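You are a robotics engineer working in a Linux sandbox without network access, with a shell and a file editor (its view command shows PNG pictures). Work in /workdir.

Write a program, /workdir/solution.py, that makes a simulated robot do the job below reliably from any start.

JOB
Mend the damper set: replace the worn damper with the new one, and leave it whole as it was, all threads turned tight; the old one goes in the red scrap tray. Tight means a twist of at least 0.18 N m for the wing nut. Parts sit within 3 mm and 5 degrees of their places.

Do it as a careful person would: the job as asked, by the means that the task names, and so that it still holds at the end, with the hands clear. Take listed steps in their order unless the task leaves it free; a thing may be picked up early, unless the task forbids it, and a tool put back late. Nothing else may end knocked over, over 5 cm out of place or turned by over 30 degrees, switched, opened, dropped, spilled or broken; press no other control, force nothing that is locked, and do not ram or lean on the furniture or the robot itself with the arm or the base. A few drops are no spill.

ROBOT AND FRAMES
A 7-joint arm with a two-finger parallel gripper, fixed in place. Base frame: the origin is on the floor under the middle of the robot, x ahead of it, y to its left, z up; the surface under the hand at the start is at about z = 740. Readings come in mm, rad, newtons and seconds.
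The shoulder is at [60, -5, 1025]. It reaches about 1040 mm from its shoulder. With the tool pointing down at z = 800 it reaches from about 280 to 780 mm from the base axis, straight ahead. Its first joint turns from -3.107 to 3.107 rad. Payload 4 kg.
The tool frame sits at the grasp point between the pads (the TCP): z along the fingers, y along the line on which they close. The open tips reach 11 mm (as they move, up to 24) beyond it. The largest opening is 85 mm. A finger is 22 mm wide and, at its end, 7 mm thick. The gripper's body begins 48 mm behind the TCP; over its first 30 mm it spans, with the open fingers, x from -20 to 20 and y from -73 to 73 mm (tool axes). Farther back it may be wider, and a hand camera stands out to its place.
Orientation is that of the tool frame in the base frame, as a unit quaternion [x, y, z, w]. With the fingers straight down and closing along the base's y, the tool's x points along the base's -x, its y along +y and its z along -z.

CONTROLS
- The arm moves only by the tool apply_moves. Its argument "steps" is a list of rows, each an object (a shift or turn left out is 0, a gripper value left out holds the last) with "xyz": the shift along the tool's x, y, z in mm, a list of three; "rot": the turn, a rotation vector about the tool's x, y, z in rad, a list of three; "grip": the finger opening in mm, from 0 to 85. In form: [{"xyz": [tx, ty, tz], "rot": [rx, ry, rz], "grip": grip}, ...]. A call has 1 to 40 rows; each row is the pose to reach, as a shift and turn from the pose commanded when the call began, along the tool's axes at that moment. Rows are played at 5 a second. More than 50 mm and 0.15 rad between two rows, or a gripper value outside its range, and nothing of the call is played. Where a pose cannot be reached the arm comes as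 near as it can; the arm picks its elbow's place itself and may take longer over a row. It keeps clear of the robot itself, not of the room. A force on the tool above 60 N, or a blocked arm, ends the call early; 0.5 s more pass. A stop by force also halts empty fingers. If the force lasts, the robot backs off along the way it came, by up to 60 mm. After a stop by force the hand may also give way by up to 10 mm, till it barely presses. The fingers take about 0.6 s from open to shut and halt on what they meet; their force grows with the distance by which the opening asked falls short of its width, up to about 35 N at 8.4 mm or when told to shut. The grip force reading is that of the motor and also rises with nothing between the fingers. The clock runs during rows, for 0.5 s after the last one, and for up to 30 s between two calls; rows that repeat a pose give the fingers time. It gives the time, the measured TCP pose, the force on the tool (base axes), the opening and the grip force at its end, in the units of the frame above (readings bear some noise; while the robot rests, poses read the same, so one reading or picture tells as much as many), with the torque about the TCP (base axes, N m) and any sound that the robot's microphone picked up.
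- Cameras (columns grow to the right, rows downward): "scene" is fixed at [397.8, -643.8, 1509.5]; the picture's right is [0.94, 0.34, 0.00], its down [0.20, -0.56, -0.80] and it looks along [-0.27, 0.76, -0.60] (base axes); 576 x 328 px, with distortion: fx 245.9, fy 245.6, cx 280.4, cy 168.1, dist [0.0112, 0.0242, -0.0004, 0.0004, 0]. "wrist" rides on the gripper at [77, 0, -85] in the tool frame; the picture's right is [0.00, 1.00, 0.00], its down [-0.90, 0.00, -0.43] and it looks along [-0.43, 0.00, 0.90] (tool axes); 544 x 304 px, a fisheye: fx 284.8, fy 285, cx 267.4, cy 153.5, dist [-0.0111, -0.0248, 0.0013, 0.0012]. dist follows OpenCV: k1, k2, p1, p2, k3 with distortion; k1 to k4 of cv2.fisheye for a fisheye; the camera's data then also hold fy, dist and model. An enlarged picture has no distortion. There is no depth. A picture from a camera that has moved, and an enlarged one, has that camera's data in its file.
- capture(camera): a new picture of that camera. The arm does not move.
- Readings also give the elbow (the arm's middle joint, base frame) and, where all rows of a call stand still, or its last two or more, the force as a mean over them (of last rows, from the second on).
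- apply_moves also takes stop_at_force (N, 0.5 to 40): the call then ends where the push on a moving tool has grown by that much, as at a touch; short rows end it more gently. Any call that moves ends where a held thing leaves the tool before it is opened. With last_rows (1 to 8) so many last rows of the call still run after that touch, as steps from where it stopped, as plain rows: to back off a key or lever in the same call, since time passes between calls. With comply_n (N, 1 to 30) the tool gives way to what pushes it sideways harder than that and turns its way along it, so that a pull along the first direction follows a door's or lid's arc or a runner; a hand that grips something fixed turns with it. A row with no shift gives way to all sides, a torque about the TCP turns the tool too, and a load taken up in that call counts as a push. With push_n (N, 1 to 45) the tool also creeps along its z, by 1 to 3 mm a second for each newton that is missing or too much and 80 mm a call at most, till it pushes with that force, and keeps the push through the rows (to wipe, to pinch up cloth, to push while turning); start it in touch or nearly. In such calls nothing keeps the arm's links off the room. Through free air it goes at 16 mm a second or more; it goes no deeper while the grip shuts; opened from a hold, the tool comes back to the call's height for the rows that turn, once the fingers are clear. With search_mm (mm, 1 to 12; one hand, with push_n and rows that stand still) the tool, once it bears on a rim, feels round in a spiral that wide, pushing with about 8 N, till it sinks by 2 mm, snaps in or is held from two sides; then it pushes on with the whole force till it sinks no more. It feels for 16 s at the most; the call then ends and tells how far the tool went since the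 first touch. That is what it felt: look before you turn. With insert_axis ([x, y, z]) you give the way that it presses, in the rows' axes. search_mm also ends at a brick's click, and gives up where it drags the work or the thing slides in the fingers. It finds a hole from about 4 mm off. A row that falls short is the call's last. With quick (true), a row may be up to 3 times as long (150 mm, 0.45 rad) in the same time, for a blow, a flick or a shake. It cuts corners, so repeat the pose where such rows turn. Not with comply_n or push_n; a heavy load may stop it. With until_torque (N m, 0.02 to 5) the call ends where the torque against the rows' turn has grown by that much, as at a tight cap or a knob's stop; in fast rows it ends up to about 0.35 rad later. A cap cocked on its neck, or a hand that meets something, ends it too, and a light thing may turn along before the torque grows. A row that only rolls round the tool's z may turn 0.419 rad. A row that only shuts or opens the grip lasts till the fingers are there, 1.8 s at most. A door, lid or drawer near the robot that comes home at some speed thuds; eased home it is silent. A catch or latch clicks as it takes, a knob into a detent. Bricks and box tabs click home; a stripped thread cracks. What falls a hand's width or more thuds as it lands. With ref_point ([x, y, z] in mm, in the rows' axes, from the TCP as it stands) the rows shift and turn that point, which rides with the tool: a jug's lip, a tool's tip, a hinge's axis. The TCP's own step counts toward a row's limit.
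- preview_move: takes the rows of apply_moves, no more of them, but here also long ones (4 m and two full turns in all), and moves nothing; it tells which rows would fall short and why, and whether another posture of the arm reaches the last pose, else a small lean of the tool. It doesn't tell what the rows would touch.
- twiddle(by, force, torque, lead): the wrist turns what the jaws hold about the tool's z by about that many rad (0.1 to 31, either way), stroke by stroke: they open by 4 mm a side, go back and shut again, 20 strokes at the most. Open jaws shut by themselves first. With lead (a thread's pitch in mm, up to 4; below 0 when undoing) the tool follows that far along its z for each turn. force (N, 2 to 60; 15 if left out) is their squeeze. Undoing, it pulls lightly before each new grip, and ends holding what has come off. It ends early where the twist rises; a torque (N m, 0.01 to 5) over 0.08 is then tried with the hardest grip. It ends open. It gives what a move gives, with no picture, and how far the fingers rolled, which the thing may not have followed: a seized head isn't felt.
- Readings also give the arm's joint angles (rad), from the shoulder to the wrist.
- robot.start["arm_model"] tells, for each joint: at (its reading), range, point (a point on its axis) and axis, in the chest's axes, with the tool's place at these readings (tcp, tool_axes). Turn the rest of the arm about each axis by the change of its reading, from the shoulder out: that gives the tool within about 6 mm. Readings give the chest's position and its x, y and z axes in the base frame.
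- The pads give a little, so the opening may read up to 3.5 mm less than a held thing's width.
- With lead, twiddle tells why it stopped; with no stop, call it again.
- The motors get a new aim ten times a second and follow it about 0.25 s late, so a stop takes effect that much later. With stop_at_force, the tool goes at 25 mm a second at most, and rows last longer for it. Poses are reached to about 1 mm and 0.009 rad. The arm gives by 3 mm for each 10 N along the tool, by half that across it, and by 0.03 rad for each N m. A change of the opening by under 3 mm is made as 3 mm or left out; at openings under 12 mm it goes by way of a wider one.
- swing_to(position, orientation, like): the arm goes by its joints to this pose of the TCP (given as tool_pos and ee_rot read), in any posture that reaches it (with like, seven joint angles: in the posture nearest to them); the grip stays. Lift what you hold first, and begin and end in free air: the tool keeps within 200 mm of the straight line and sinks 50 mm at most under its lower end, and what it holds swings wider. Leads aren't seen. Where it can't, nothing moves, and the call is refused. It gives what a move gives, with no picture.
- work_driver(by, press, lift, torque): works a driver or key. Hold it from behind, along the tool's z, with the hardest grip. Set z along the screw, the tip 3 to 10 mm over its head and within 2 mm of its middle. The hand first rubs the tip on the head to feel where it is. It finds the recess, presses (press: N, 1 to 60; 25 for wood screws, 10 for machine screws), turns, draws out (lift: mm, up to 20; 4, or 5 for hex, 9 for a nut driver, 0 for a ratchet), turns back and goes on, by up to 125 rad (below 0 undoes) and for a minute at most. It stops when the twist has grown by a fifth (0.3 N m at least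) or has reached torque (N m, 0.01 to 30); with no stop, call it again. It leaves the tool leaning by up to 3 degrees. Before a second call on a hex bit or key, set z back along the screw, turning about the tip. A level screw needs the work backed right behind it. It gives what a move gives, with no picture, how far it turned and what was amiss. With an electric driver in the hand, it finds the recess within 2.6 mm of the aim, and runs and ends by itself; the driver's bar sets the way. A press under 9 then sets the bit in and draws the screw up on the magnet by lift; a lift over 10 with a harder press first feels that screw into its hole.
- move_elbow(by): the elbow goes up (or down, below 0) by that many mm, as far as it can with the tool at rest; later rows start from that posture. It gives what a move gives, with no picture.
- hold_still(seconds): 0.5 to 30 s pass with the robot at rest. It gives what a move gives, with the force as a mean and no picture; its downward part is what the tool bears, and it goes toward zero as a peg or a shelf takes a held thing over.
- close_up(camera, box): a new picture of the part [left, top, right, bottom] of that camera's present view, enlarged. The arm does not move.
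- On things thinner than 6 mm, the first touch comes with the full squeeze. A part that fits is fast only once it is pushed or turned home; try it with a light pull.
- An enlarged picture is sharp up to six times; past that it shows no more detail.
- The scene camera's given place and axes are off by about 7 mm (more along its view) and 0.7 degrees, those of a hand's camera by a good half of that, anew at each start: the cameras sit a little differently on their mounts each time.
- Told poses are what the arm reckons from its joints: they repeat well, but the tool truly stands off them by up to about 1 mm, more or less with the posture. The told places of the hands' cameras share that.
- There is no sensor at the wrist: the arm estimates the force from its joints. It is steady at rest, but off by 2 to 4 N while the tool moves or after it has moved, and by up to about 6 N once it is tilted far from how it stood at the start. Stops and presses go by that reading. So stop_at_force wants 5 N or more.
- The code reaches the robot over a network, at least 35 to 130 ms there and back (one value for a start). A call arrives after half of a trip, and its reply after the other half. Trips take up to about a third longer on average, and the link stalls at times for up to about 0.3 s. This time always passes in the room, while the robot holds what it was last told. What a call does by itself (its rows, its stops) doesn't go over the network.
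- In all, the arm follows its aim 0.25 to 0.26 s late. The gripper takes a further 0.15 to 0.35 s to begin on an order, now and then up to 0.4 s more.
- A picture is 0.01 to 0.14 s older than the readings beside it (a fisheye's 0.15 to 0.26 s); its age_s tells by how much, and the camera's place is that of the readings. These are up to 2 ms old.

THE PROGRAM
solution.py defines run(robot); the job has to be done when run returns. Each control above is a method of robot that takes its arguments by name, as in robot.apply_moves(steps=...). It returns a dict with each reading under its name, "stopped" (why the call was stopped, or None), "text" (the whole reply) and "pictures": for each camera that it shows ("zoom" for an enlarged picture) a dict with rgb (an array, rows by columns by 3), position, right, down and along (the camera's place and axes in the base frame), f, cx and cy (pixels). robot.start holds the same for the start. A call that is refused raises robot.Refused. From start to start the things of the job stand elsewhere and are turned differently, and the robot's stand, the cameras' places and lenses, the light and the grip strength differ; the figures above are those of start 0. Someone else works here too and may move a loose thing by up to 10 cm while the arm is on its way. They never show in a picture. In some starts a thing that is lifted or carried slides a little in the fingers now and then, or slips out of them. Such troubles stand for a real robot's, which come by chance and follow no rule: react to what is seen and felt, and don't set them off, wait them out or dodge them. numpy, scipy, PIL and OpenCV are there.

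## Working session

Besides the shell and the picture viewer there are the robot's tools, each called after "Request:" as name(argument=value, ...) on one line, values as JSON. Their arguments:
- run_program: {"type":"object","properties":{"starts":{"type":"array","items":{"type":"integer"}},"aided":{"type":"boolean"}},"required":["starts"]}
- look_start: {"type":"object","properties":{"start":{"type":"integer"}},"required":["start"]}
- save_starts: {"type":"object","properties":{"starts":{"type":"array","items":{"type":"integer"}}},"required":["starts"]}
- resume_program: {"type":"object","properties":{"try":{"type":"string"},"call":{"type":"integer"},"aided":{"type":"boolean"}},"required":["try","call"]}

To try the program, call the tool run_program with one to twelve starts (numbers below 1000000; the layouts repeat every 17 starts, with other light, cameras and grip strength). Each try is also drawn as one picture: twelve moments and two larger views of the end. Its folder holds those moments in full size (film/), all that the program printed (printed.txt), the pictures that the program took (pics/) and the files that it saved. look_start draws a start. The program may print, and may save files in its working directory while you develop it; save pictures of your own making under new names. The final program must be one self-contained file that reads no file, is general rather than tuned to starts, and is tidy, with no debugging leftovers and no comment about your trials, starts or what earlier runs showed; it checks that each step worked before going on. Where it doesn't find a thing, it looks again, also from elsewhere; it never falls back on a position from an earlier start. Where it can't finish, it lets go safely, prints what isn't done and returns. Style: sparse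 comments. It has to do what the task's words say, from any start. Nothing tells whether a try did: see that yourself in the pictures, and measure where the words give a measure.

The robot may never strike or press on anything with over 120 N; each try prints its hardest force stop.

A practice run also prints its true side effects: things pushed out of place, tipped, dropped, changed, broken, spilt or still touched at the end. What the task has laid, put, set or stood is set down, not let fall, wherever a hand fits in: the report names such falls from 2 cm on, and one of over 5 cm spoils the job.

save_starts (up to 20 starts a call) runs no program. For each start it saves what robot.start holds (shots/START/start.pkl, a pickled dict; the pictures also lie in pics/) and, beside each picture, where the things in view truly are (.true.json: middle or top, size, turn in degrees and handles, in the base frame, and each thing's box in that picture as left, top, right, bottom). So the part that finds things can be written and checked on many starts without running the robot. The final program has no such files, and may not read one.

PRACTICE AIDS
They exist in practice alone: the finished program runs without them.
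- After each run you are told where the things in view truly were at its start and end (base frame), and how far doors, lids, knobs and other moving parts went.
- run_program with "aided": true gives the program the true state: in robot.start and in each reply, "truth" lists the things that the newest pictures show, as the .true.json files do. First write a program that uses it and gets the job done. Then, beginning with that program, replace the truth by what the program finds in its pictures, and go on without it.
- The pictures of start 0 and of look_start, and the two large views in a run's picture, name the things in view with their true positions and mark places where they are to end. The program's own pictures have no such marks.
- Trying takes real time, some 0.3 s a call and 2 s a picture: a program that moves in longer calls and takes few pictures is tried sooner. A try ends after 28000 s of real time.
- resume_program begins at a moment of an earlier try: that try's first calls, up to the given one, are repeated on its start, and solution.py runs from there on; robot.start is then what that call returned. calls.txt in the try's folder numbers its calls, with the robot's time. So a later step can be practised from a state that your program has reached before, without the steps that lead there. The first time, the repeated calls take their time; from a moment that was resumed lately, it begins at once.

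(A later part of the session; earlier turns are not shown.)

View /tmp/m.png

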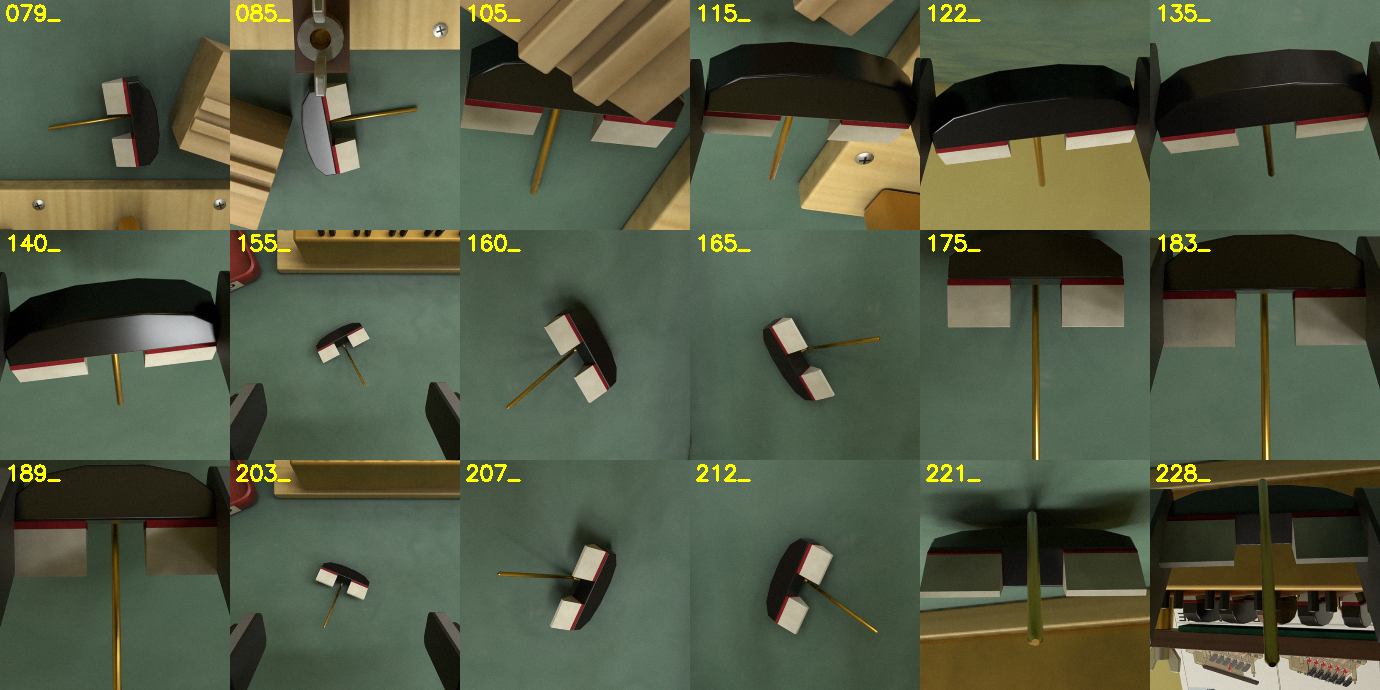

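View /workdir/runs/063_start2003/film.png

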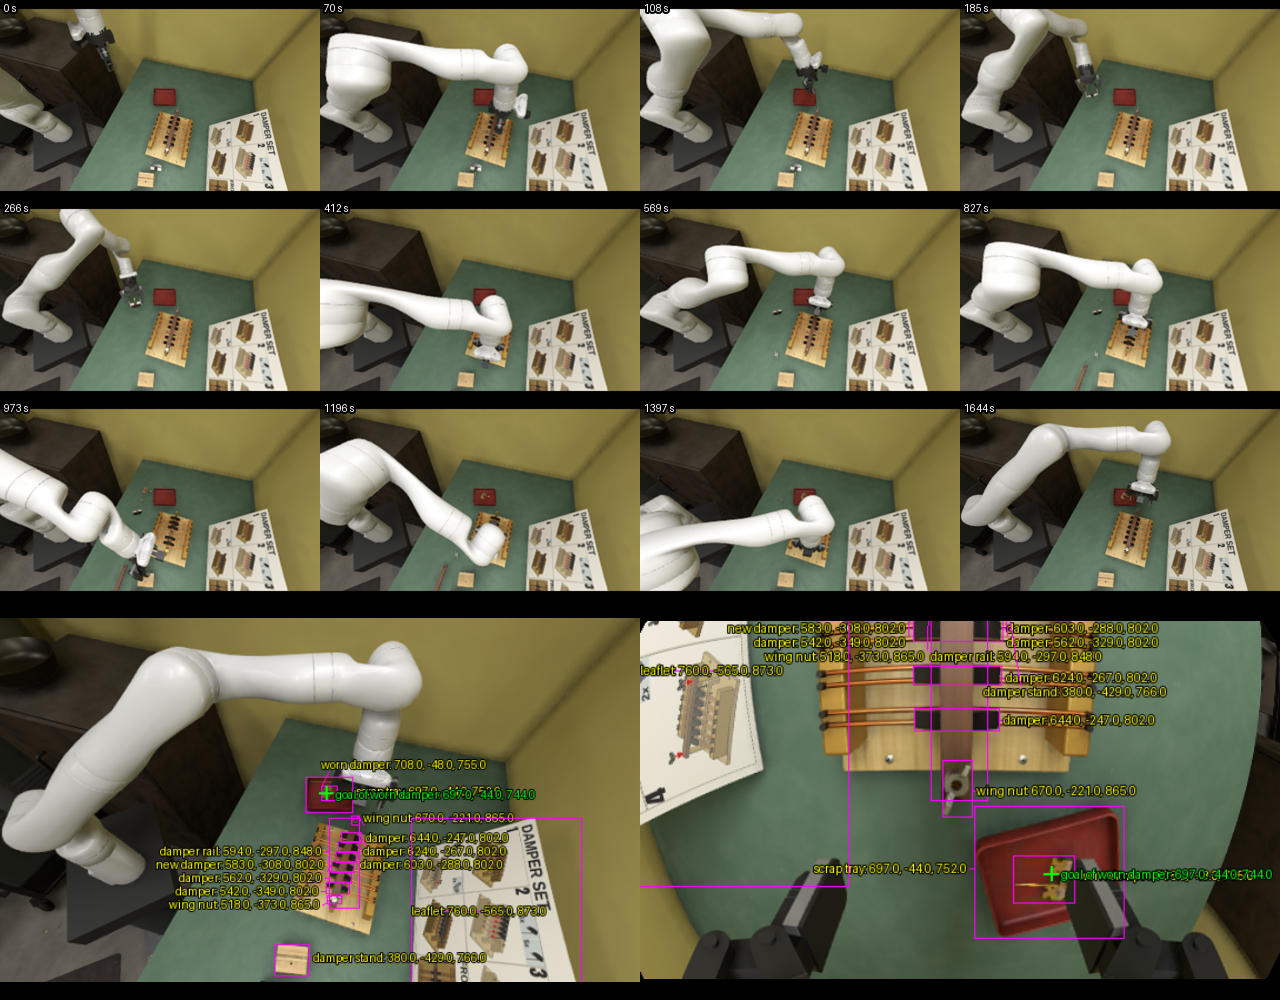

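Request:
run_program(starts=[30013,30014,30015,30016,30017,30018,30019,30020,30021,30022,30023,30024])

```text
start 30013: the program ran to its end; ended at 1322 s after 812 calls; force stops 0; side effects: none; picture: runs/064_start30013/film.png
truly, at the start (base frame, mm): damper middle [680.0, 232.0, 802.0], turned -90.0 degrees; damper middle [680.0, 203.0, 802.0], turned -90.0 degrees; damper middle [680.0, 174.0, 802.0], turned -90.0 degrees; new damper middle [737.0, -10.0, 751.0], turned 74.0 degrees; damper middle [680.0, 116.0, 802.0], turned -90.0 degrees; damper middle [680.0, 87.0, 802.0], turned -90.0 degrees; damper rail middle [680.0, 160.0, 848.0], turned -90.0 degrees; wing nut middle [680.0, 268.0, 865.0], turned -90.0 degrees; worn damper middle [680.0, 145.0, 802.0], turned -90.0 degrees; red scrap tray top [718.0, 430.0, 744.0], turned 87.0 degrees; damper stand middle [639.0, -59.0, 766.0], turned -127.0 degrees; bass key block middle [662.0, -207.0, 784.0], turned -90.0 degrees; key slip middle [690.0, -149.0, 757.0], turned 0.0 degrees
truly, at the end (base frame, mm): damper middle [680.0, 232.0, 802.0], turned -90.0 degrees; damper middle [680.0, 203.0, 802.0], turned -90.0 degrees; damper middle [680.0, 174.0, 802.0], turned -90.0 degrees; new damper middle [680.0, 144.0, 802.0], turned -90.0 degrees; damper middle [680.0, 116.0, 802.0], turned -90.0 degrees; damper middle [680.0, 87.0, 802.0], turned -90.0 degrees; damper rail middle [680.0, 160.0, 848.0], turned -90.0 degrees; wing nut middle [680.0, 268.0, 865.0], turned -117.0 degrees; wing nut middle [680.0, 52.0, 865.0], turned 16.0 degrees; worn damper middle [717.0, 429.0, 755.0], turned -15.0 degrees; red scrap tray top [719.0, 429.0, 744.0], turned 87.0 degrees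; scrap tray middle [719.0, 429.0, 752.0], turned -93.0 degrees; leaflet middle [962.0, 113.0, 873.0], turned -92.0 degrees; damper stand middle [639.0, -59.0, 766.0], turned -127.0 degrees
A wing nut is tight, at 1.05 N m.
A wing nut is tight, at 0.56 N m.
The damper set is mended.

start 30014: the program ran to its end; ended at 1477 s after 911 calls; force stops 0; side effects: none; picture: runs/064_start30014/film.png
truly, at the start (base frame, mm): damper middle [580.0, 182.0, 802.0], turned -90.0 degrees; damper middle [580.0, 153.0, 802.0], turned -90.0 degrees; damper middle [580.0, 124.0, 802.0], turned -90.0 degrees; new damper middle [642.0, -96.0, 751.0], turned -109.0 degrees; damper middle [580.0, 66.0, 802.0], turned -90.0 degrees; damper middle [580.0, 37.0, 802.0], turned -90.0 degrees; damper rail middle [580.0, 110.0, 848.0], turned -90.0 degrees; wing nut middle [580.0, 218.0, 865.0], turned -90.0 degrees; wing nut middle [580.0, 2.0, 865.0], turned -90.0 degrees; worn damper middle [580.0, 95.0, 802.0], turned -90.0 degrees; red scrap tray top [461.0, 351.0, 744.0], turned 95.0 degrees; damper stand middle [502.0, -118.0, 766.0], turned -80.0 degrees
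truly, at the end (base frame, mm): damper middle [580.0, 182.0, 802.0], turned -90.0 degrees; damper middle [580.0, 153.0, 802.0], turned -90.0 degrees; damper middle [580.0, 124.0, 802.0], turned -90.0 degrees; new damper middle [580.0, 95.0, 802.0], turned -90.0 degrees; damper middle [580.0, 66.0, 802.0], turned -90.0 degrees; damper middle [580.0, 37.0, 802.0], turned -90.0 degrees; damper rail middle [580.0, 111.0, 848.0], turned -90.0 degrees; wing nut middle [580.0, 218.0, 865.0], turned -135.0 degrees; wing nut middle [580.0, 2.0, 865.0], turned 20.0 degrees; worn damper middle [471.0, 352.0, 755.0], turned -63.0 degrees; red scrap tray top [462.0, 350.0, 744.0], turned 95.0 degrees; scrap tray middle [462.0, 350.0, 752.0], turned -85.0 degrees; leaflet middle [869.0, 86.0, 873.0], turned -93.0 degrees; damper stand middle [502.0, -118.0, 766.0], turned -80.0 degrees
Setback: the rail is not where it was.
A wing nut is tight, at 0.89 N m.
A wing nut is tight, at 0.57 N m.
The damper set is mended.

start 30015: the program ran to its end; ended at 1360 s after 841 calls; force stops 0; side effects: none; picture: runs/064_start30015/film.png
truly, at the start (base frame, mm): damper middle [680.0, 232.0, 802.0], turned -90.0 degrees; damper middle [680.0, 203.0, 802.0], turned -90.0 degrees; damper middle [680.0, 174.0, 802.0], turned -90.0 degrees; new damper middle [681.0, -52.0, 751.0], turned 73.0 degrees; damper middle [680.0, 116.0, 802.0], turned -90.0 degrees; damper middle [680.0, 87.0, 802.0], turned -90.0 degrees; damper rail middle [680.0, 160.0, 848.0], turned -90.0 degrees; wing nut middle [680.0, 52.0, 865.0], turned -90.0 degrees; worn damper middle [680.0, 145.0, 802.0], turned -90.0 degrees; red scrap tray top [695.0, 423.0, 744.0], turned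 109.0 degrees
truly, at the end (base frame, mm): damper middle [680.0, 232.0, 802.0], turned -90.0 degrees; damper middle [680.0, 203.0, 802.0], turned -90.0 degrees; damper middle [680.0, 174.0, 802.0], turned -90.0 degrees; new damper middle [680.0, 144.0, 802.0], turned -90.0 degrees; damper middle [680.0, 116.0, 802.0], turned -90.0 degrees; damper middle [680.0, 87.0, 802.0], turned -90.0 degrees; damper rail middle [680.0, 161.0, 848.0], turned -90.0 degrees; wing nut middle [680.0, 268.0, 865.0], turned -137.0 degrees; wing nut middle [680.0, 52.0, 865.0], turned 59.0 degrees; worn damper middle [694.0, 418.0, 755.0], turned -25.0 degrees; red scrap tray top [697.0, 422.0, 744.0], turned 109.0 degrees; scrap tray middle [697.0, 422.0, 752.0], turned -71.0 degrees; leaflet middle [929.0, 119.0, 873.0], turned -96.0 degrees; damper stand middle [610.0, -49.0, 766.0], turned -117.0 degrees
A wing nut is tight, at 0.50 N m.
Setback: the fingers miss the wing nut.
A wing nut is tight, at 0.62 N m.
The damper set is mended.

start 30016: the program ran to its end; ended at 1304 s after 813 calls; force stops 0; side effects: none; picture: runs/064_start30016/film.png
truly, at the start (base frame, mm): damper middle [630.0, 332.0, 802.0], turned -90.0 degrees; damper middle [630.0, 303.0, 802.0], turned -90.0 degrees; damper middle [630.0, 274.0, 802.0], turned -90.0 degrees; new damper middle [521.0, 57.0, 751.0], turned -20.0 degrees; damper middle [630.0, 216.0, 802.0], turned -90.0 degrees; damper middle [630.0, 187.0, 802.0], turned -90.0 degrees; damper rail middle [630.0, 260.0, 848.0], turned -90.0 degrees; wing nut middle [630.0, 368.0, 865.0], turned -90.0 degrees; wing nut middle [630.0, 152.0, 865.0], turned -90.0 degrees; worn damper middle [630.0, 245.0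, 802.0], turned -90.0 degrees; red scrap tray top [578.0, 517.0, 744.0], turned 77.0 degrees
truly, at the end (base frame, mm): damper middle [630.0, 332.0, 802.0], turned -90.0 degrees; damper middle [630.0, 303.0, 802.0], turned -90.0 degrees; damper middle [630.0, 274.0, 802.0], turned -90.0 degrees; new damper middle [630.0, 245.0, 802.0], turned -90.0 degrees; damper middle [630.0, 216.0, 802.0], turned -90.0 degrees; damper middle [630.0, 187.0, 802.0], turned -90.0 degrees; damper rail middle [630.0, 260.0, 848.0], turned -90.0 degrees; wing nut middle [630.0, 368.0, 865.0], turned -103.0 degrees; wing nut middle [630.0, 152.0, 865.0], turned 54.0 degrees; worn damper middle [581.0, 513.0, 755.0], turned -26.0 degrees; red scrap tray top [579.0, 517.0, 744.0], turned 77.0 degrees; scrap tray middle [579.0, 517.0, 752.0], turned -103.0 degrees; leaflet middle [915.0, 275.0, 873.0], turned -94.0 degrees; damper stand middle [625.0, 72.0, 766.0], turned -85.0 degrees
A wing nut is tight, at 0.56 N m.
A wing nut is tight, at 0.51 N m.
The damper set is mended.

start 30017: the program ran to its end; ended at 1319 s after 840 calls; force stops 0; side effects: none; picture: runs/064_start30017/film.png
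truly, at the start (base frame, mm): damper middle [644.0, -247.0, 802.0], turned -135.0 degrees; damper middle [624.0, -267.0, 802.0], turned -135.0 degrees; damper middle [603.0, -288.0, 802.0], turned -135.0 degrees; new damper middle [415.0, -394.0, 751.0], turned 15.0 degrees; damper middle [562.0, -329.0, 802.0], turned -135.0 degrees; damper middle [542.0, -349.0, 802.0], turned -135.0 degrees; damper rail middle [594.0, -297.0, 848.0], turned -135.0 degrees; wing nut middle [670.0, -221.0, 865.0], turned -135.0 degrees; wing nut middle [518.0, -373.0, 865.0], turned -135.0 degrees; worn damper middle [583.0, -308.0, 802.0], turned -135.0 degrees; red scrap tray top [789.0, -82.0, 744.0], turned 22.0 degrees
truly, at the end (base frame, mm): damper middle [644.0, -247.0, 802.0], turned -135.0 degrees; damper middle [624.0, -267.0, 802.0], turned -135.0 degrees; damper middle [603.0, -288.0, 802.0], turned -135.0 degrees; new damper middle [583.0, -308.0, 802.0], turned -135.0 degrees; damper middle [562.0, -329.0, 802.0], turned -135.0 degrees; damper middle [542.0, -349.0, 802.0], turned -135.0 degrees; damper rail middle [594.0, -297.0, 848.0], turned -135.0 degrees; wing nut middle [670.0, -221.0, 865.0], turned -171.0 degrees; wing nut middle [518.0, -373.0, 865.0], turned 3.0 degrees; worn damper middle [795.0, -83.0, 755.0], turned -74.0 degrees; red scrap tray top [789.0, -83.0, 744.0], turned 22.0 degrees; scrap tray middle [789.0, -83.0, 752.0], turned -158.0 degrees; leaflet middle [911.0, -429.0, 873.0], turned -127.0 degrees; damper stand middle [453.0, -461.0, 766.0], turned -113.0 degrees
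A wing nut is tight, at 0.61 N m.
A wing nut is tight, at 0.78 N m.
The damper set is mended.

start 30018: the program ran to its end; ended at 1331 s after 861 calls; force stops 0; side effects: none; picture: runs/064_start30018/film.png
truly, at the start (base frame, mm): damper middle [680.0, 232.0, 802.0], turned -90.0 degrees; damper middle [680.0, 203.0, 802.0], turned -90.0 degrees; damper middle [680.0, 174.0, 802.0], turned -90.0 degrees; new damper middle [578.0, 1.0, 751.0], turned 150.0 degrees; damper middle [680.0, 116.0, 802.0], turned -90.0 degrees; damper middle [680.0, 87.0, 802.0], turned -90.0 degrees; damper rail middle [680.0, 160.0, 848.0], turned -90.0 degrees; wing nut middle [680.0, 268.0, 865.0], turned -90.0 degrees; wing nut middle [680.0, 52.0, 865.0], turned -90.0 degrees; worn damper middle [680.0, 145.0, 802.0], turned -90.0 degrees; red scrap tray top [550.0, 392.0, 744.0], turned 108.0 degrees; bass key block middle [662.0, -207.0, 784.0], turned -90.0 degrees; key slip middle [690.0, -149.0, 757.0], turned 0.0 degrees
truly, at the end (base frame, mm): damper middle [680.0, 232.0, 802.0], turned -90.0 degrees; damper middle [680.0, 203.0, 802.0], turned -90.0 degrees; damper middle [680.0, 174.0, 802.0], turned -90.0 degrees; new damper middle [680.0, 145.0, 802.0], turned -90.0 degrees; damper middle [680.0, 116.0, 802.0], turned -90.0 degrees; damper middle [680.0, 87.0, 802.0], turned -90.0 degrees; damper rail middle [681.0, 161.0, 848.0], turned -90.0 degrees; wing nut middle [680.0, 268.0, 865.0], turned -118.0 degrees; wing nut middle [680.0, 52.0, 865.0], turned -153.0 degrees; worn damper middle [552.0, 385.0, 755.0], turned -33.0 degrees; red scrap tray top [551.0, 392.0, 744.0], turned 108.0 degrees; scrap tray middle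 [551.0, 392.0, 752.0], turned -72.0 degrees; leaflet middle [986.0, 264.0, 873.0], turned -95.0 degrees; damper stand middle [768.0, -73.0, 766.0], turned -122.0 degrees
A wing nut is tight, at 0.73 N m.
A wing nut is tight, at 0.77 N m.
The damper set is mended.

start 30019: the program ran to its end; ended at 1624 s after 1057 calls; force stops 0; side effects: none; picture: runs/064_start30019/film.png
truly, at the start (base frame, mm): damper middle [644.0, -247.0, 802.0], turned -135.0 degrees; damper middle [624.0, -267.0, 802.0], turned -135.0 degrees; damper middle [603.0, -288.0, 802.0], turned -135.0 degrees; new damper middle [435.0, -417.0, 751.0], turned -125.0 degrees; damper middle [562.0, -329.0, 802.0], turned -135.0 degrees; damper middle [542.0, -349.0, 802.0], turned -135.0 degrees; damper rail middle [594.0, -297.0, 848.0], turned -135.0 degrees; wing nut middle [670.0, -221.0, 865.0], turned -135.0 degrees; wing nut middle [518.0, -373.0, 865.0], turned -135.0 degrees; worn damper middle [583.0, -308.0, 802.0], turned -135.0 degrees; red scrap tray top [697.0, -44.0, 744.0], turned 61.0 degrees; damper stand middle [380.0, -429.0, 766.0], turned -123.0 degrees; bass key block middle [322.0, -544.0, 784.0], turned -135.0 degrees; key slip middle [382.0, -523.0, 757.0], turned -45.0 degrees
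truly, at the end (base frame, mm): damper middle [644.0, -247.0, 802.0], turned -135.0 degrees; damper middle [624.0, -267.0, 802.0], turned -135.0 degrees; damper middle [603.0, -288.0, 802.0], turned -135.0 degrees; new damper middle [583.0, -308.0, 802.0], turned -135.0 degrees; damper middle [562.0, -329.0, 802.0], turned -135.0 degrees; damper middle [542.0, -349.0, 802.0], turned -135.0 degrees; damper rail middle [594.0, -298.0, 848.0], turned -135.0 degrees; wing nut middle [670.0, -221.0, 865.0], turned -162.0 degrees; wing nut middle [518.0, -373.0, 865.0], turned -33.0 degrees; worn damper middle [696.0, -41.0, 755.0], turned -107.0 degrees; red scrap tray top [697.0, -44.0, 744.0], turned 61.0 degrees; scrap tray middle [697.0, -44.0, 752.0], turned -119.0 degrees; leaflet middle [760.0, -565.0, 873.0], turned -132.0 degrees; damper stand middle [380.0, -429.0, 766.0], turned -123.0 degrees
Setback: a part slipped out of the fingers.
A wing nut is tight, at 1.00 N m.
A wing nut is tight, at 0.85 N m.
The damper set is mended.

start 30020: the program ran to its end; ended at 1668 s after 1019 calls; force stops 0; side effects: none; picture: runs/064_start30020/film.png
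truly, at the start (base frame, mm): damper middle [630.0, 382.0, 802.0], turned -90.0 degrees; damper middle [630.0, 353.0, 802.0], turned -90.0 degrees; damper middle [630.0, 324.0, 802.0], turned -90.0 degrees; new damper middle [635.0, 62.0, 764.0], turned -65.0 degrees; damper middle [630.0, 266.0, 802.0], turned -90.0 degrees; damper middle [630.0, 237.0, 802.0], turned -90.0 degrees; damper rail middle [630.0, 310.0, 848.0], turned -90.0 degrees; wing nut middle [630.0, 418.0, 865.0], turned -90.0 degrees; wing nut middle [630.0, 202.0, 865.0], turned -90.0 degrees; worn damper middle [630.0, 295.0, 802.0], turned -90.0 degrees; red scrap tray top [609.0, 570.0, 744.0], turned 69.0 degrees
truly, at the end (base frame, mm): damper middle [630.0, 382.0, 802.0], turned -90.0 degrees; damper middle [630.0, 353.0, 802.0], turned -90.0 degrees; damper middle [630.0, 324.0, 802.0], turned -90.0 degrees; new damper middle [630.0, 295.0, 802.0], turned -90.0 degrees; damper middle [630.0, 266.0, 802.0], turned -90.0 degrees; damper middle [630.0, 237.0, 802.0], turned -90.0 degrees; damper rail middle [629.0, 310.0, 848.0], turned -90.0 degrees; wing nut middle [630.0, 418.0, 865.0], turned -142.0 degrees; wing nut middle [630.0, 202.0, 865.0], turned 53.0 degrees; worn damper middle [611.0, 571.0, 755.0], turned 2.0 degrees; red scrap tray top [610.0, 570.0, 744.0], turned 69.0 degrees; scrap tray middle [610.0, 570.0, 752.0], turned -111.0 degrees; leaflet middle [929.0, 405.0, 873.0], turned -85.0 degrees; damper stand middle [537.0, 112.0, 766.0], turned -58.0 degrees
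Setback: a part slipped out of the fingers.
Setback: a part slipped out of the fingers.
Setback: the rail is not where it was.
A wing nut is tight, at 0.58 N m.
A wing nut is tight, at 0.87 N m.
The damper set is mended.

start 30021: the program ran to its end; ended at 1303 s after 837 calls; force stops 0; side effects: none; picture: runs/064_start30021/film.png
truly, at the start (base frame, mm): damper middle [580.0, 382.0, 802.0], turned -90.0 degrees; damper middle [580.0, 353.0, 802.0], turned -90.0 degrees; damper middle [580.0, 324.0, 802.0], turned -90.0 degrees; new damper middle [465.0, 163.0, 750.0], turned -116.0 degrees; damper middle [580.0, 266.0, 802.0], turned -90.0 degrees; damper middle [580.0, 237.0, 802.0], turned -90.0 degrees; damper rail middle [580.0, 310.0, 848.0], turned -90.0 degrees; wing nut middle [580.0, 418.0, 865.0], turned -90.0 degrees; wing nut middle [580.0, 202.0, 865.0], turned -90.0 degrees; worn damper middle [580.0, 295.0, 802.0], turned -90.0 degrees; red scrap tray top [550.0, 545.0, 744.0], turned 101.0 degrees
truly, at the end (base frame, mm): damper middle [580.0, 382.0, 802.0], turned -90.0 degrees; damper middle [580.0, 353.0, 802.0], turned -90.0 degrees; damper middle [580.0, 324.0, 802.0], turned -90.0 degrees; new damper middle [580.0, 295.0, 802.0], turned -90.0 degrees; damper middle [580.0, 266.0, 802.0], turned -90.0 degrees; damper middle [580.0, 237.0, 802.0], turned -90.0 degrees; damper rail middle [580.0, 310.0, 848.0], turned -90.0 degrees; wing nut middle [580.0, 418.0, 865.0], turned -99.0 degrees; wing nut middle [580.0, 202.0, 865.0], turned 26.0 degrees; worn damper middle [552.0, 540.0, 755.0], turned -23.0 degrees; red scrap tray top [552.0, 545.0, 744.0], turned 101.0 degrees; scrap tray middle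 [552.0, 545.0, 752.0], turned -79.0 degrees; leaflet middle [826.0, 305.0, 873.0], turned -86.0 degrees; damper stand middle [578.0, 70.0, 766.0], turned -78.0 degrees
Setback: a part slipped out of the fingers.
A wing nut is tight, at 0.56 N m.
A wing nut is tight, at 0.51 N m.
The damper set is mended.

start 30022: the program ran to its end; ended at 1592 s after 1015 calls; force stops 0; side effects: none; picture: runs/064_start30022/film.png
truly, at the start (base frame, mm): damper middle [580.0, 282.0, 802.0], turned -90.0 degrees; damper middle [580.0, 253.0, 802.0], turned -90.0 degrees; damper middle [580.0, 224.0, 802.0], turned -90.0 degrees; new damper middle [650.0, 60.0, 750.0], turned 94.0 degrees; damper middle [580.0, 166.0, 802.0], turned -90.0 degrees; damper middle [580.0, 137.0, 802.0], turned -90.0 degrees; damper rail middle [580.0, 210.0, 848.0], turned -90.0 degrees; wing nut middle [580.0, 318.0, 865.0], turned -90.0 degrees; wing nut middle [580.0, 102.0, 865.0], turned -90.0 degrees; worn damper middle [580.0, 195.0, 802.0], turned -90.0 degrees; red scrap tray top [577.0, 477.0, 744.0], turned 97.0 degrees; damper stand middle [624.0, -24.0, 766.0], turned -103.0 degrees; scrap tray middle [577.0, 477.0, 752.0], turned -83.0 degrees; key slip middle [590.0, -99.0, 757.0], turned 0.0 degrees
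truly, at the end (base frame, mm): damper middle [580.0, 282.0, 802.0], turned -90.0 degrees; damper middle [580.0, 253.0, 802.0], turned -90.0 degrees; damper middle [580.0, 224.0, 802.0], turned -90.0 degrees; new damper middle [580.0, 195.0, 802.0], turned -90.0 degrees; damper middle [580.0, 166.0, 802.0], turned -90.0 degrees; damper middle [580.0, 137.0, 802.0], turned -90.0 degrees; damper rail middle [580.0, 210.0, 848.0], turned -90.0 degrees; wing nut middle [580.0, 318.0, 865.0], turned -134.0 degrees; wing nut middle [580.0, 102.0, 865.0], turned 39.0 degrees; worn damper middle [579.0, 474.0, 755.0], turned -19.0 degrees; red scrap tray top [579.0, 476.0, 744.0], turned 97.0 degrees; scrap tray middle [579.0, 476.0, 752.0], turned -83.0 degrees; leaflet middle [909.0, 173.0, 873.0], turned -88.0 degrees; damper stand middle [624.0, -24.0, 766.0], turned -103.0 degrees
Setback: a part slipped out of the fingers.
Setback: a part slipped out of the fingers.
A wing nut is tight, at 0.88 N m.
A wing nut is tight, at 0.78 N m.
The damper set is mended.

start 30023: the program ran to its end; ended at 1866 s after 1113 calls; force stops 0; side effects: none; picture: runs/064_start30023/film.png
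truly, at the start (base frame, mm): damper middle [331.0, -580.0, 802.0], turned 180.0 degrees; damper middle [302.0, -580.0, 802.0], turned 180.0 degrees; damper middle [273.0, -580.0, 802.0], turned 180.0 degrees; new damper middle [81.0, -598.0, 751.0], turned -81.0 degrees; damper middle [215.0, -580.0, 802.0], turned 180.0 degrees; damper middle [186.0, -580.0, 802.0], turned 180.0 degrees; damper rail middle [260.0, -580.0, 848.0], turned -180.0 degrees; wing nut middle [368.0, -580.0, 865.0], turned -180.0 degrees; wing nut middle [152.0, -580.0, 865.0], turned -180.0 degrees; worn damper middle [244.0, -580.0, 802.0], turned 180.0 degrees; red scrap tray top [500.0, -514.0, 744.0], turned 23.0 degrees; scrap tray middle [500.0, -514.0, 752.0], turned -157.0 degrees; damper stand middle [66.0, -513.0, 766.0], turned 161.0 degrees
truly, at the end (base frame, mm): damper middle [331.0, -580.0, 802.0], turned 180.0 degrees; damper middle [302.0, -580.0, 802.0], turned 180.0 degrees; damper middle [273.0, -580.0, 802.0], turned 180.0 degrees; new damper middle [244.0, -580.0, 802.0], turned -180.0 degrees; damper middle [215.0, -580.0, 802.0], turned 180.0 degrees; damper middle [186.0, -580.0, 802.0], turned 180.0 degrees; damper rail middle [260.0, -580.0, 848.0], turned 180.0 degrees; wing nut middle [368.0, -580.0, 865.0], turned 121.0 degrees; wing nut middle [152.0, -580.0, 865.0], turned 155.0 degrees; worn damper middle [493.0, -516.0, 755.0], turned -126.0 degrees; red scrap tray top [500.0, -514.0, 744.0], turned 23.0 degrees; scrap tray middle [500.0, -514.0, 752.0], turned -157.0 degrees; leaflet middle [207.0, -870.0, 873.0], turned 170.0 degrees; damper stand middle [66.0, -513.0, 766.0], turned 161.0 degrees
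Setback: a part slipped out of the fingers.
Setback: the rail is not where it was.
A wing nut is tight, at 0.58 N m.
A wing nut is tight, at 0.86 N m.
The damper set is mended.

start 30024: the program ran to its end; ended at 1912 s after 1151 calls; force stops 0; side effects: none; picture: runs/064_start30024/film.png
truly, at the start (base frame, mm): damper middle [680.0, 232.0, 802.0], turned -90.0 degrees; damper middle [680.0, 203.0, 802.0], turned -90.0 degrees; damper middle [680.0, 174.0, 802.0], turned -90.0 degrees; new damper middle [700.0, -39.0, 751.0], turned -100.0 degrees; damper middle [680.0, 116.0, 802.0], turned -90.0 degrees; damper middle [680.0, 87.0, 802.0], turned -90.0 degrees; damper rail middle [680.0, 160.0, 848.0], turned -90.0 degrees; wing nut middle [680.0, 268.0, 865.0], turned -90.0 degrees; wing nut middle [680.0, 52.0, 865.0], turned -90.0 degrees; worn damper middle [680.0, 145.0, 802.0], turned -90.0 degrees; red scrap tray top [621.0, 398.0, 744.0], turned 83.0 degrees; bass key block middle [662.0, -207.0, 784.0], turned -90.0 degrees; key slip middle [690.0, -149.0, 757.0], turned 0.0 degrees
truly, at the end (base frame, mm): damper middle [680.0, 232.0, 802.0], turned -90.0 degrees; damper middle [680.0, 203.0, 802.0], turned -90.0 degrees; damper middle [680.0, 174.0, 802.0], turned -90.0 degrees; new damper middle [680.0, 145.0, 802.0], turned -90.0 degrees; damper middle [680.0, 116.0, 802.0], turned -90.0 degrees; damper middle [680.0, 87.0, 802.0], turned -90.0 degrees; damper rail middle [680.0, 160.0, 848.0], turned -90.0 degrees; wing nut middle [680.0, 268.0, 865.0], turned -141.0 degrees; wing nut middle [680.0, 52.0, 865.0], turned 47.0 degrees; worn damper middle [624.0, 394.0, 755.0], turned -36.0 degrees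; red scrap tray top [621.0, 397.0, 744.0], turned 83.0 degrees; scrap tray middle [621.0, 397.0, 752.0], turned -97.0 degrees; leaflet middle [967.0, 211.0, 873.0], turned -90.0 degrees; damper stand middle [745.0, -69.0, 766.0], turned -86.0 degrees
Setback: a part slipped out of the fingers.
Setback: the rail is not where it was.
Setback: a part slipped out of the fingers.
Setback: a part slipped out of the fingers.
A wing nut is tight, at 0.56 N m.
A wing nut is tight, at 0.97 N m.
The damper set is mended.
```

```bash
cd /workdir && md5sum solution.py runs/064_start30024/solution.py runs/063_start2001/solution.py; cat runs/06[34]_*/printed.txt | grep Setback | sort | uniq -c; echo "tries with slips: $(grep -l slipped runs/06[34]_*/printed.txt | wc -l)"; echo "tries with 'not where': $(grep -l 'not where' runs/06[34]_*/printed.txt | wc -l)"; echo "mended: $(grep -l 'is mended' runs/06[34]_*/printed.txt | wc -l)"; cat runs/06[34]_*/printed.txt | grep -o '[0-9.]* N m' | sort -n | sed -n '1p;$p'; grep -n '#' solution.py | grep -v -- '-----' | cut -c1-170
```

```text
5b9c8a4f2b77dc809257f328450130c9  solution.py
5b9c8a4f2b77dc809257f328450130c9  runs/064_start30024/solution.py
5b9c8a4f2b77dc809257f328450130c9  runs/063_start2001/solution.py
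     19 Setback: a part slipped out of the fingers.
      1 Setback: something is in the way of the new damper.
      1 Setback: the arm finds no way.
      1 Setback: the fingers miss the wing nut.
      2 Setback: the new damper is not where it was.
      4 Setback: the rail is not where it was.
      1 Setback: the wing nut is not where it was.
tries with slips: 11
tries with 'not where': 7
mended: 24
0.46 N m
1.05 N m
424:# The set's frame lies on the table under the rail's middle, with y along the rail.
425:# A damper's frame lies between the ends of its head, z up, with the wire on its -y side.
580:# How a thing looks from above: its height, its size, the cell for the search, and (colour, weight, region).
774:TALL = 105.0  # the height over the table at which the hand travels
978:            with suppress(self.robot.Refused):  # the next hop may do instead
1044:PLAY = 12.0  # how much wider than a part the fingers open
1090:    slimmest = np.inf  # fingers that stay this far apart hold the part, though not as was meant
1093:        self.first = None  # where it was first seen
1094:        self.pose = None   # where it was last seen or left
1095:        self.grip = None   # its pose in the tool's frame while it is held
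1096:        self.spot = None   # the free place chosen for it
1097:        self.shunned = []  # places where it could not be turned over
1216:RASH = 50.0  # the burden of a pose in which the hand may well meet something
1255:        behind = put(self.bench, 500 * EX), self.bench[1]  # where the leaflet stands
1282:            for side, tilt in ((0, 0.42), (-PI / 2, 0.05), (PI / 2, 0.05)):  # glare may spoil a view
1422:        awkward += 3 * (self.front + 140 - local[:, 0]).clip(0)  # what falls near the edge ends on the floor
1502:        if part is self.new and part.pose and abs(part.pose[1][2, 0]) > 0.9:  # on its end it shows little felt
1529:        if part.shape is NUT and pose[1][2, 2] < 0.9:  # a low wing is caught only with the fingertips right down
1637:                cost += as_before * (PI - norm(rotvec(pose[1] @ part.pose[1].T)))  # half a turn offers its other side
1731:TIGHT = 0.45  # N m; well over the twist asked for, since the reading is rough
1797:            with suppress(Trouble):  # it may be easier to get at once the rail has been moved
```

View /workdir/runs/064_start30024/film.png

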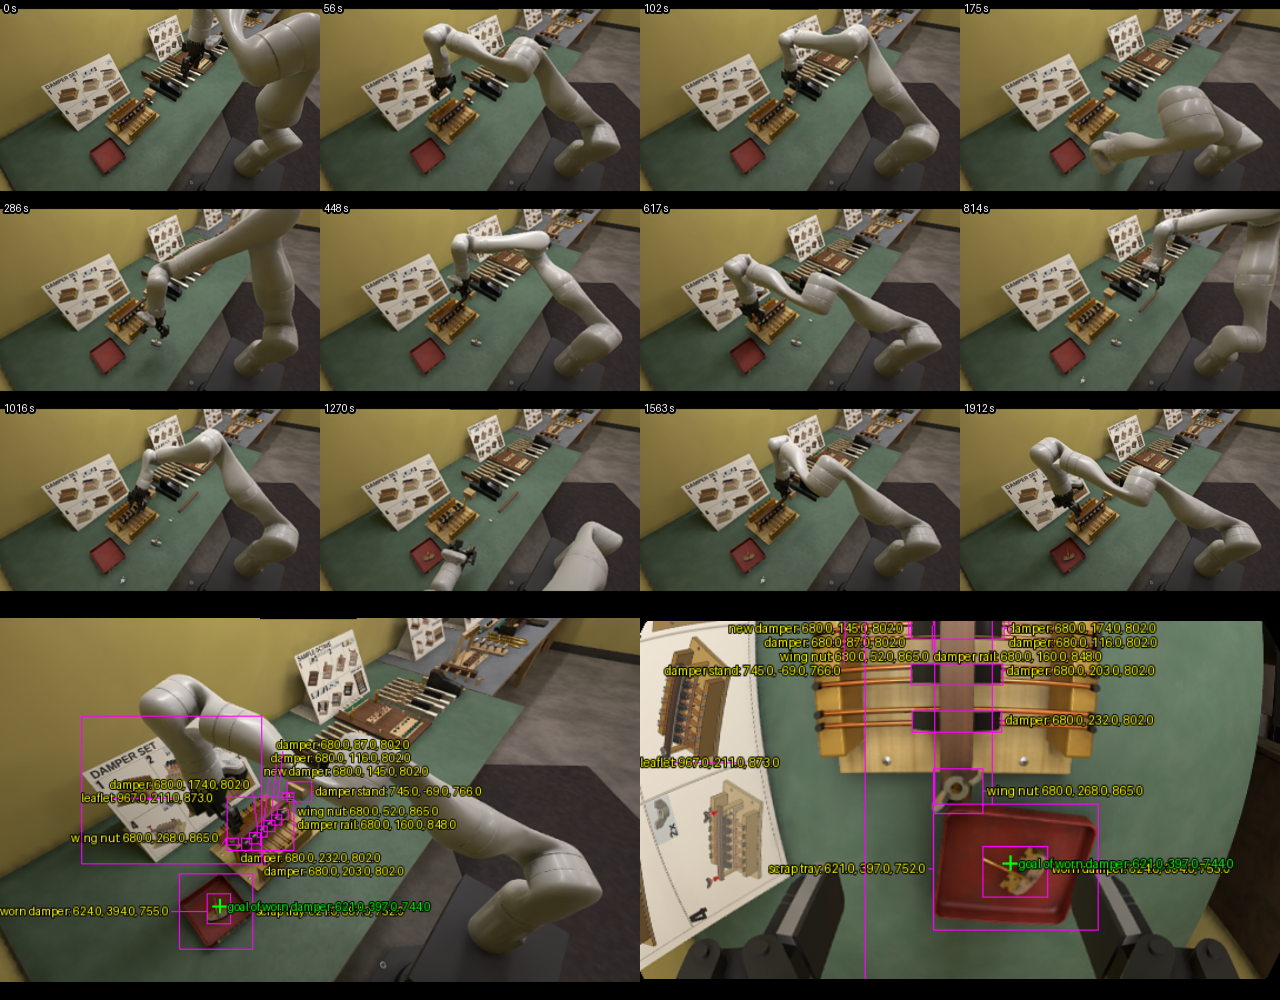

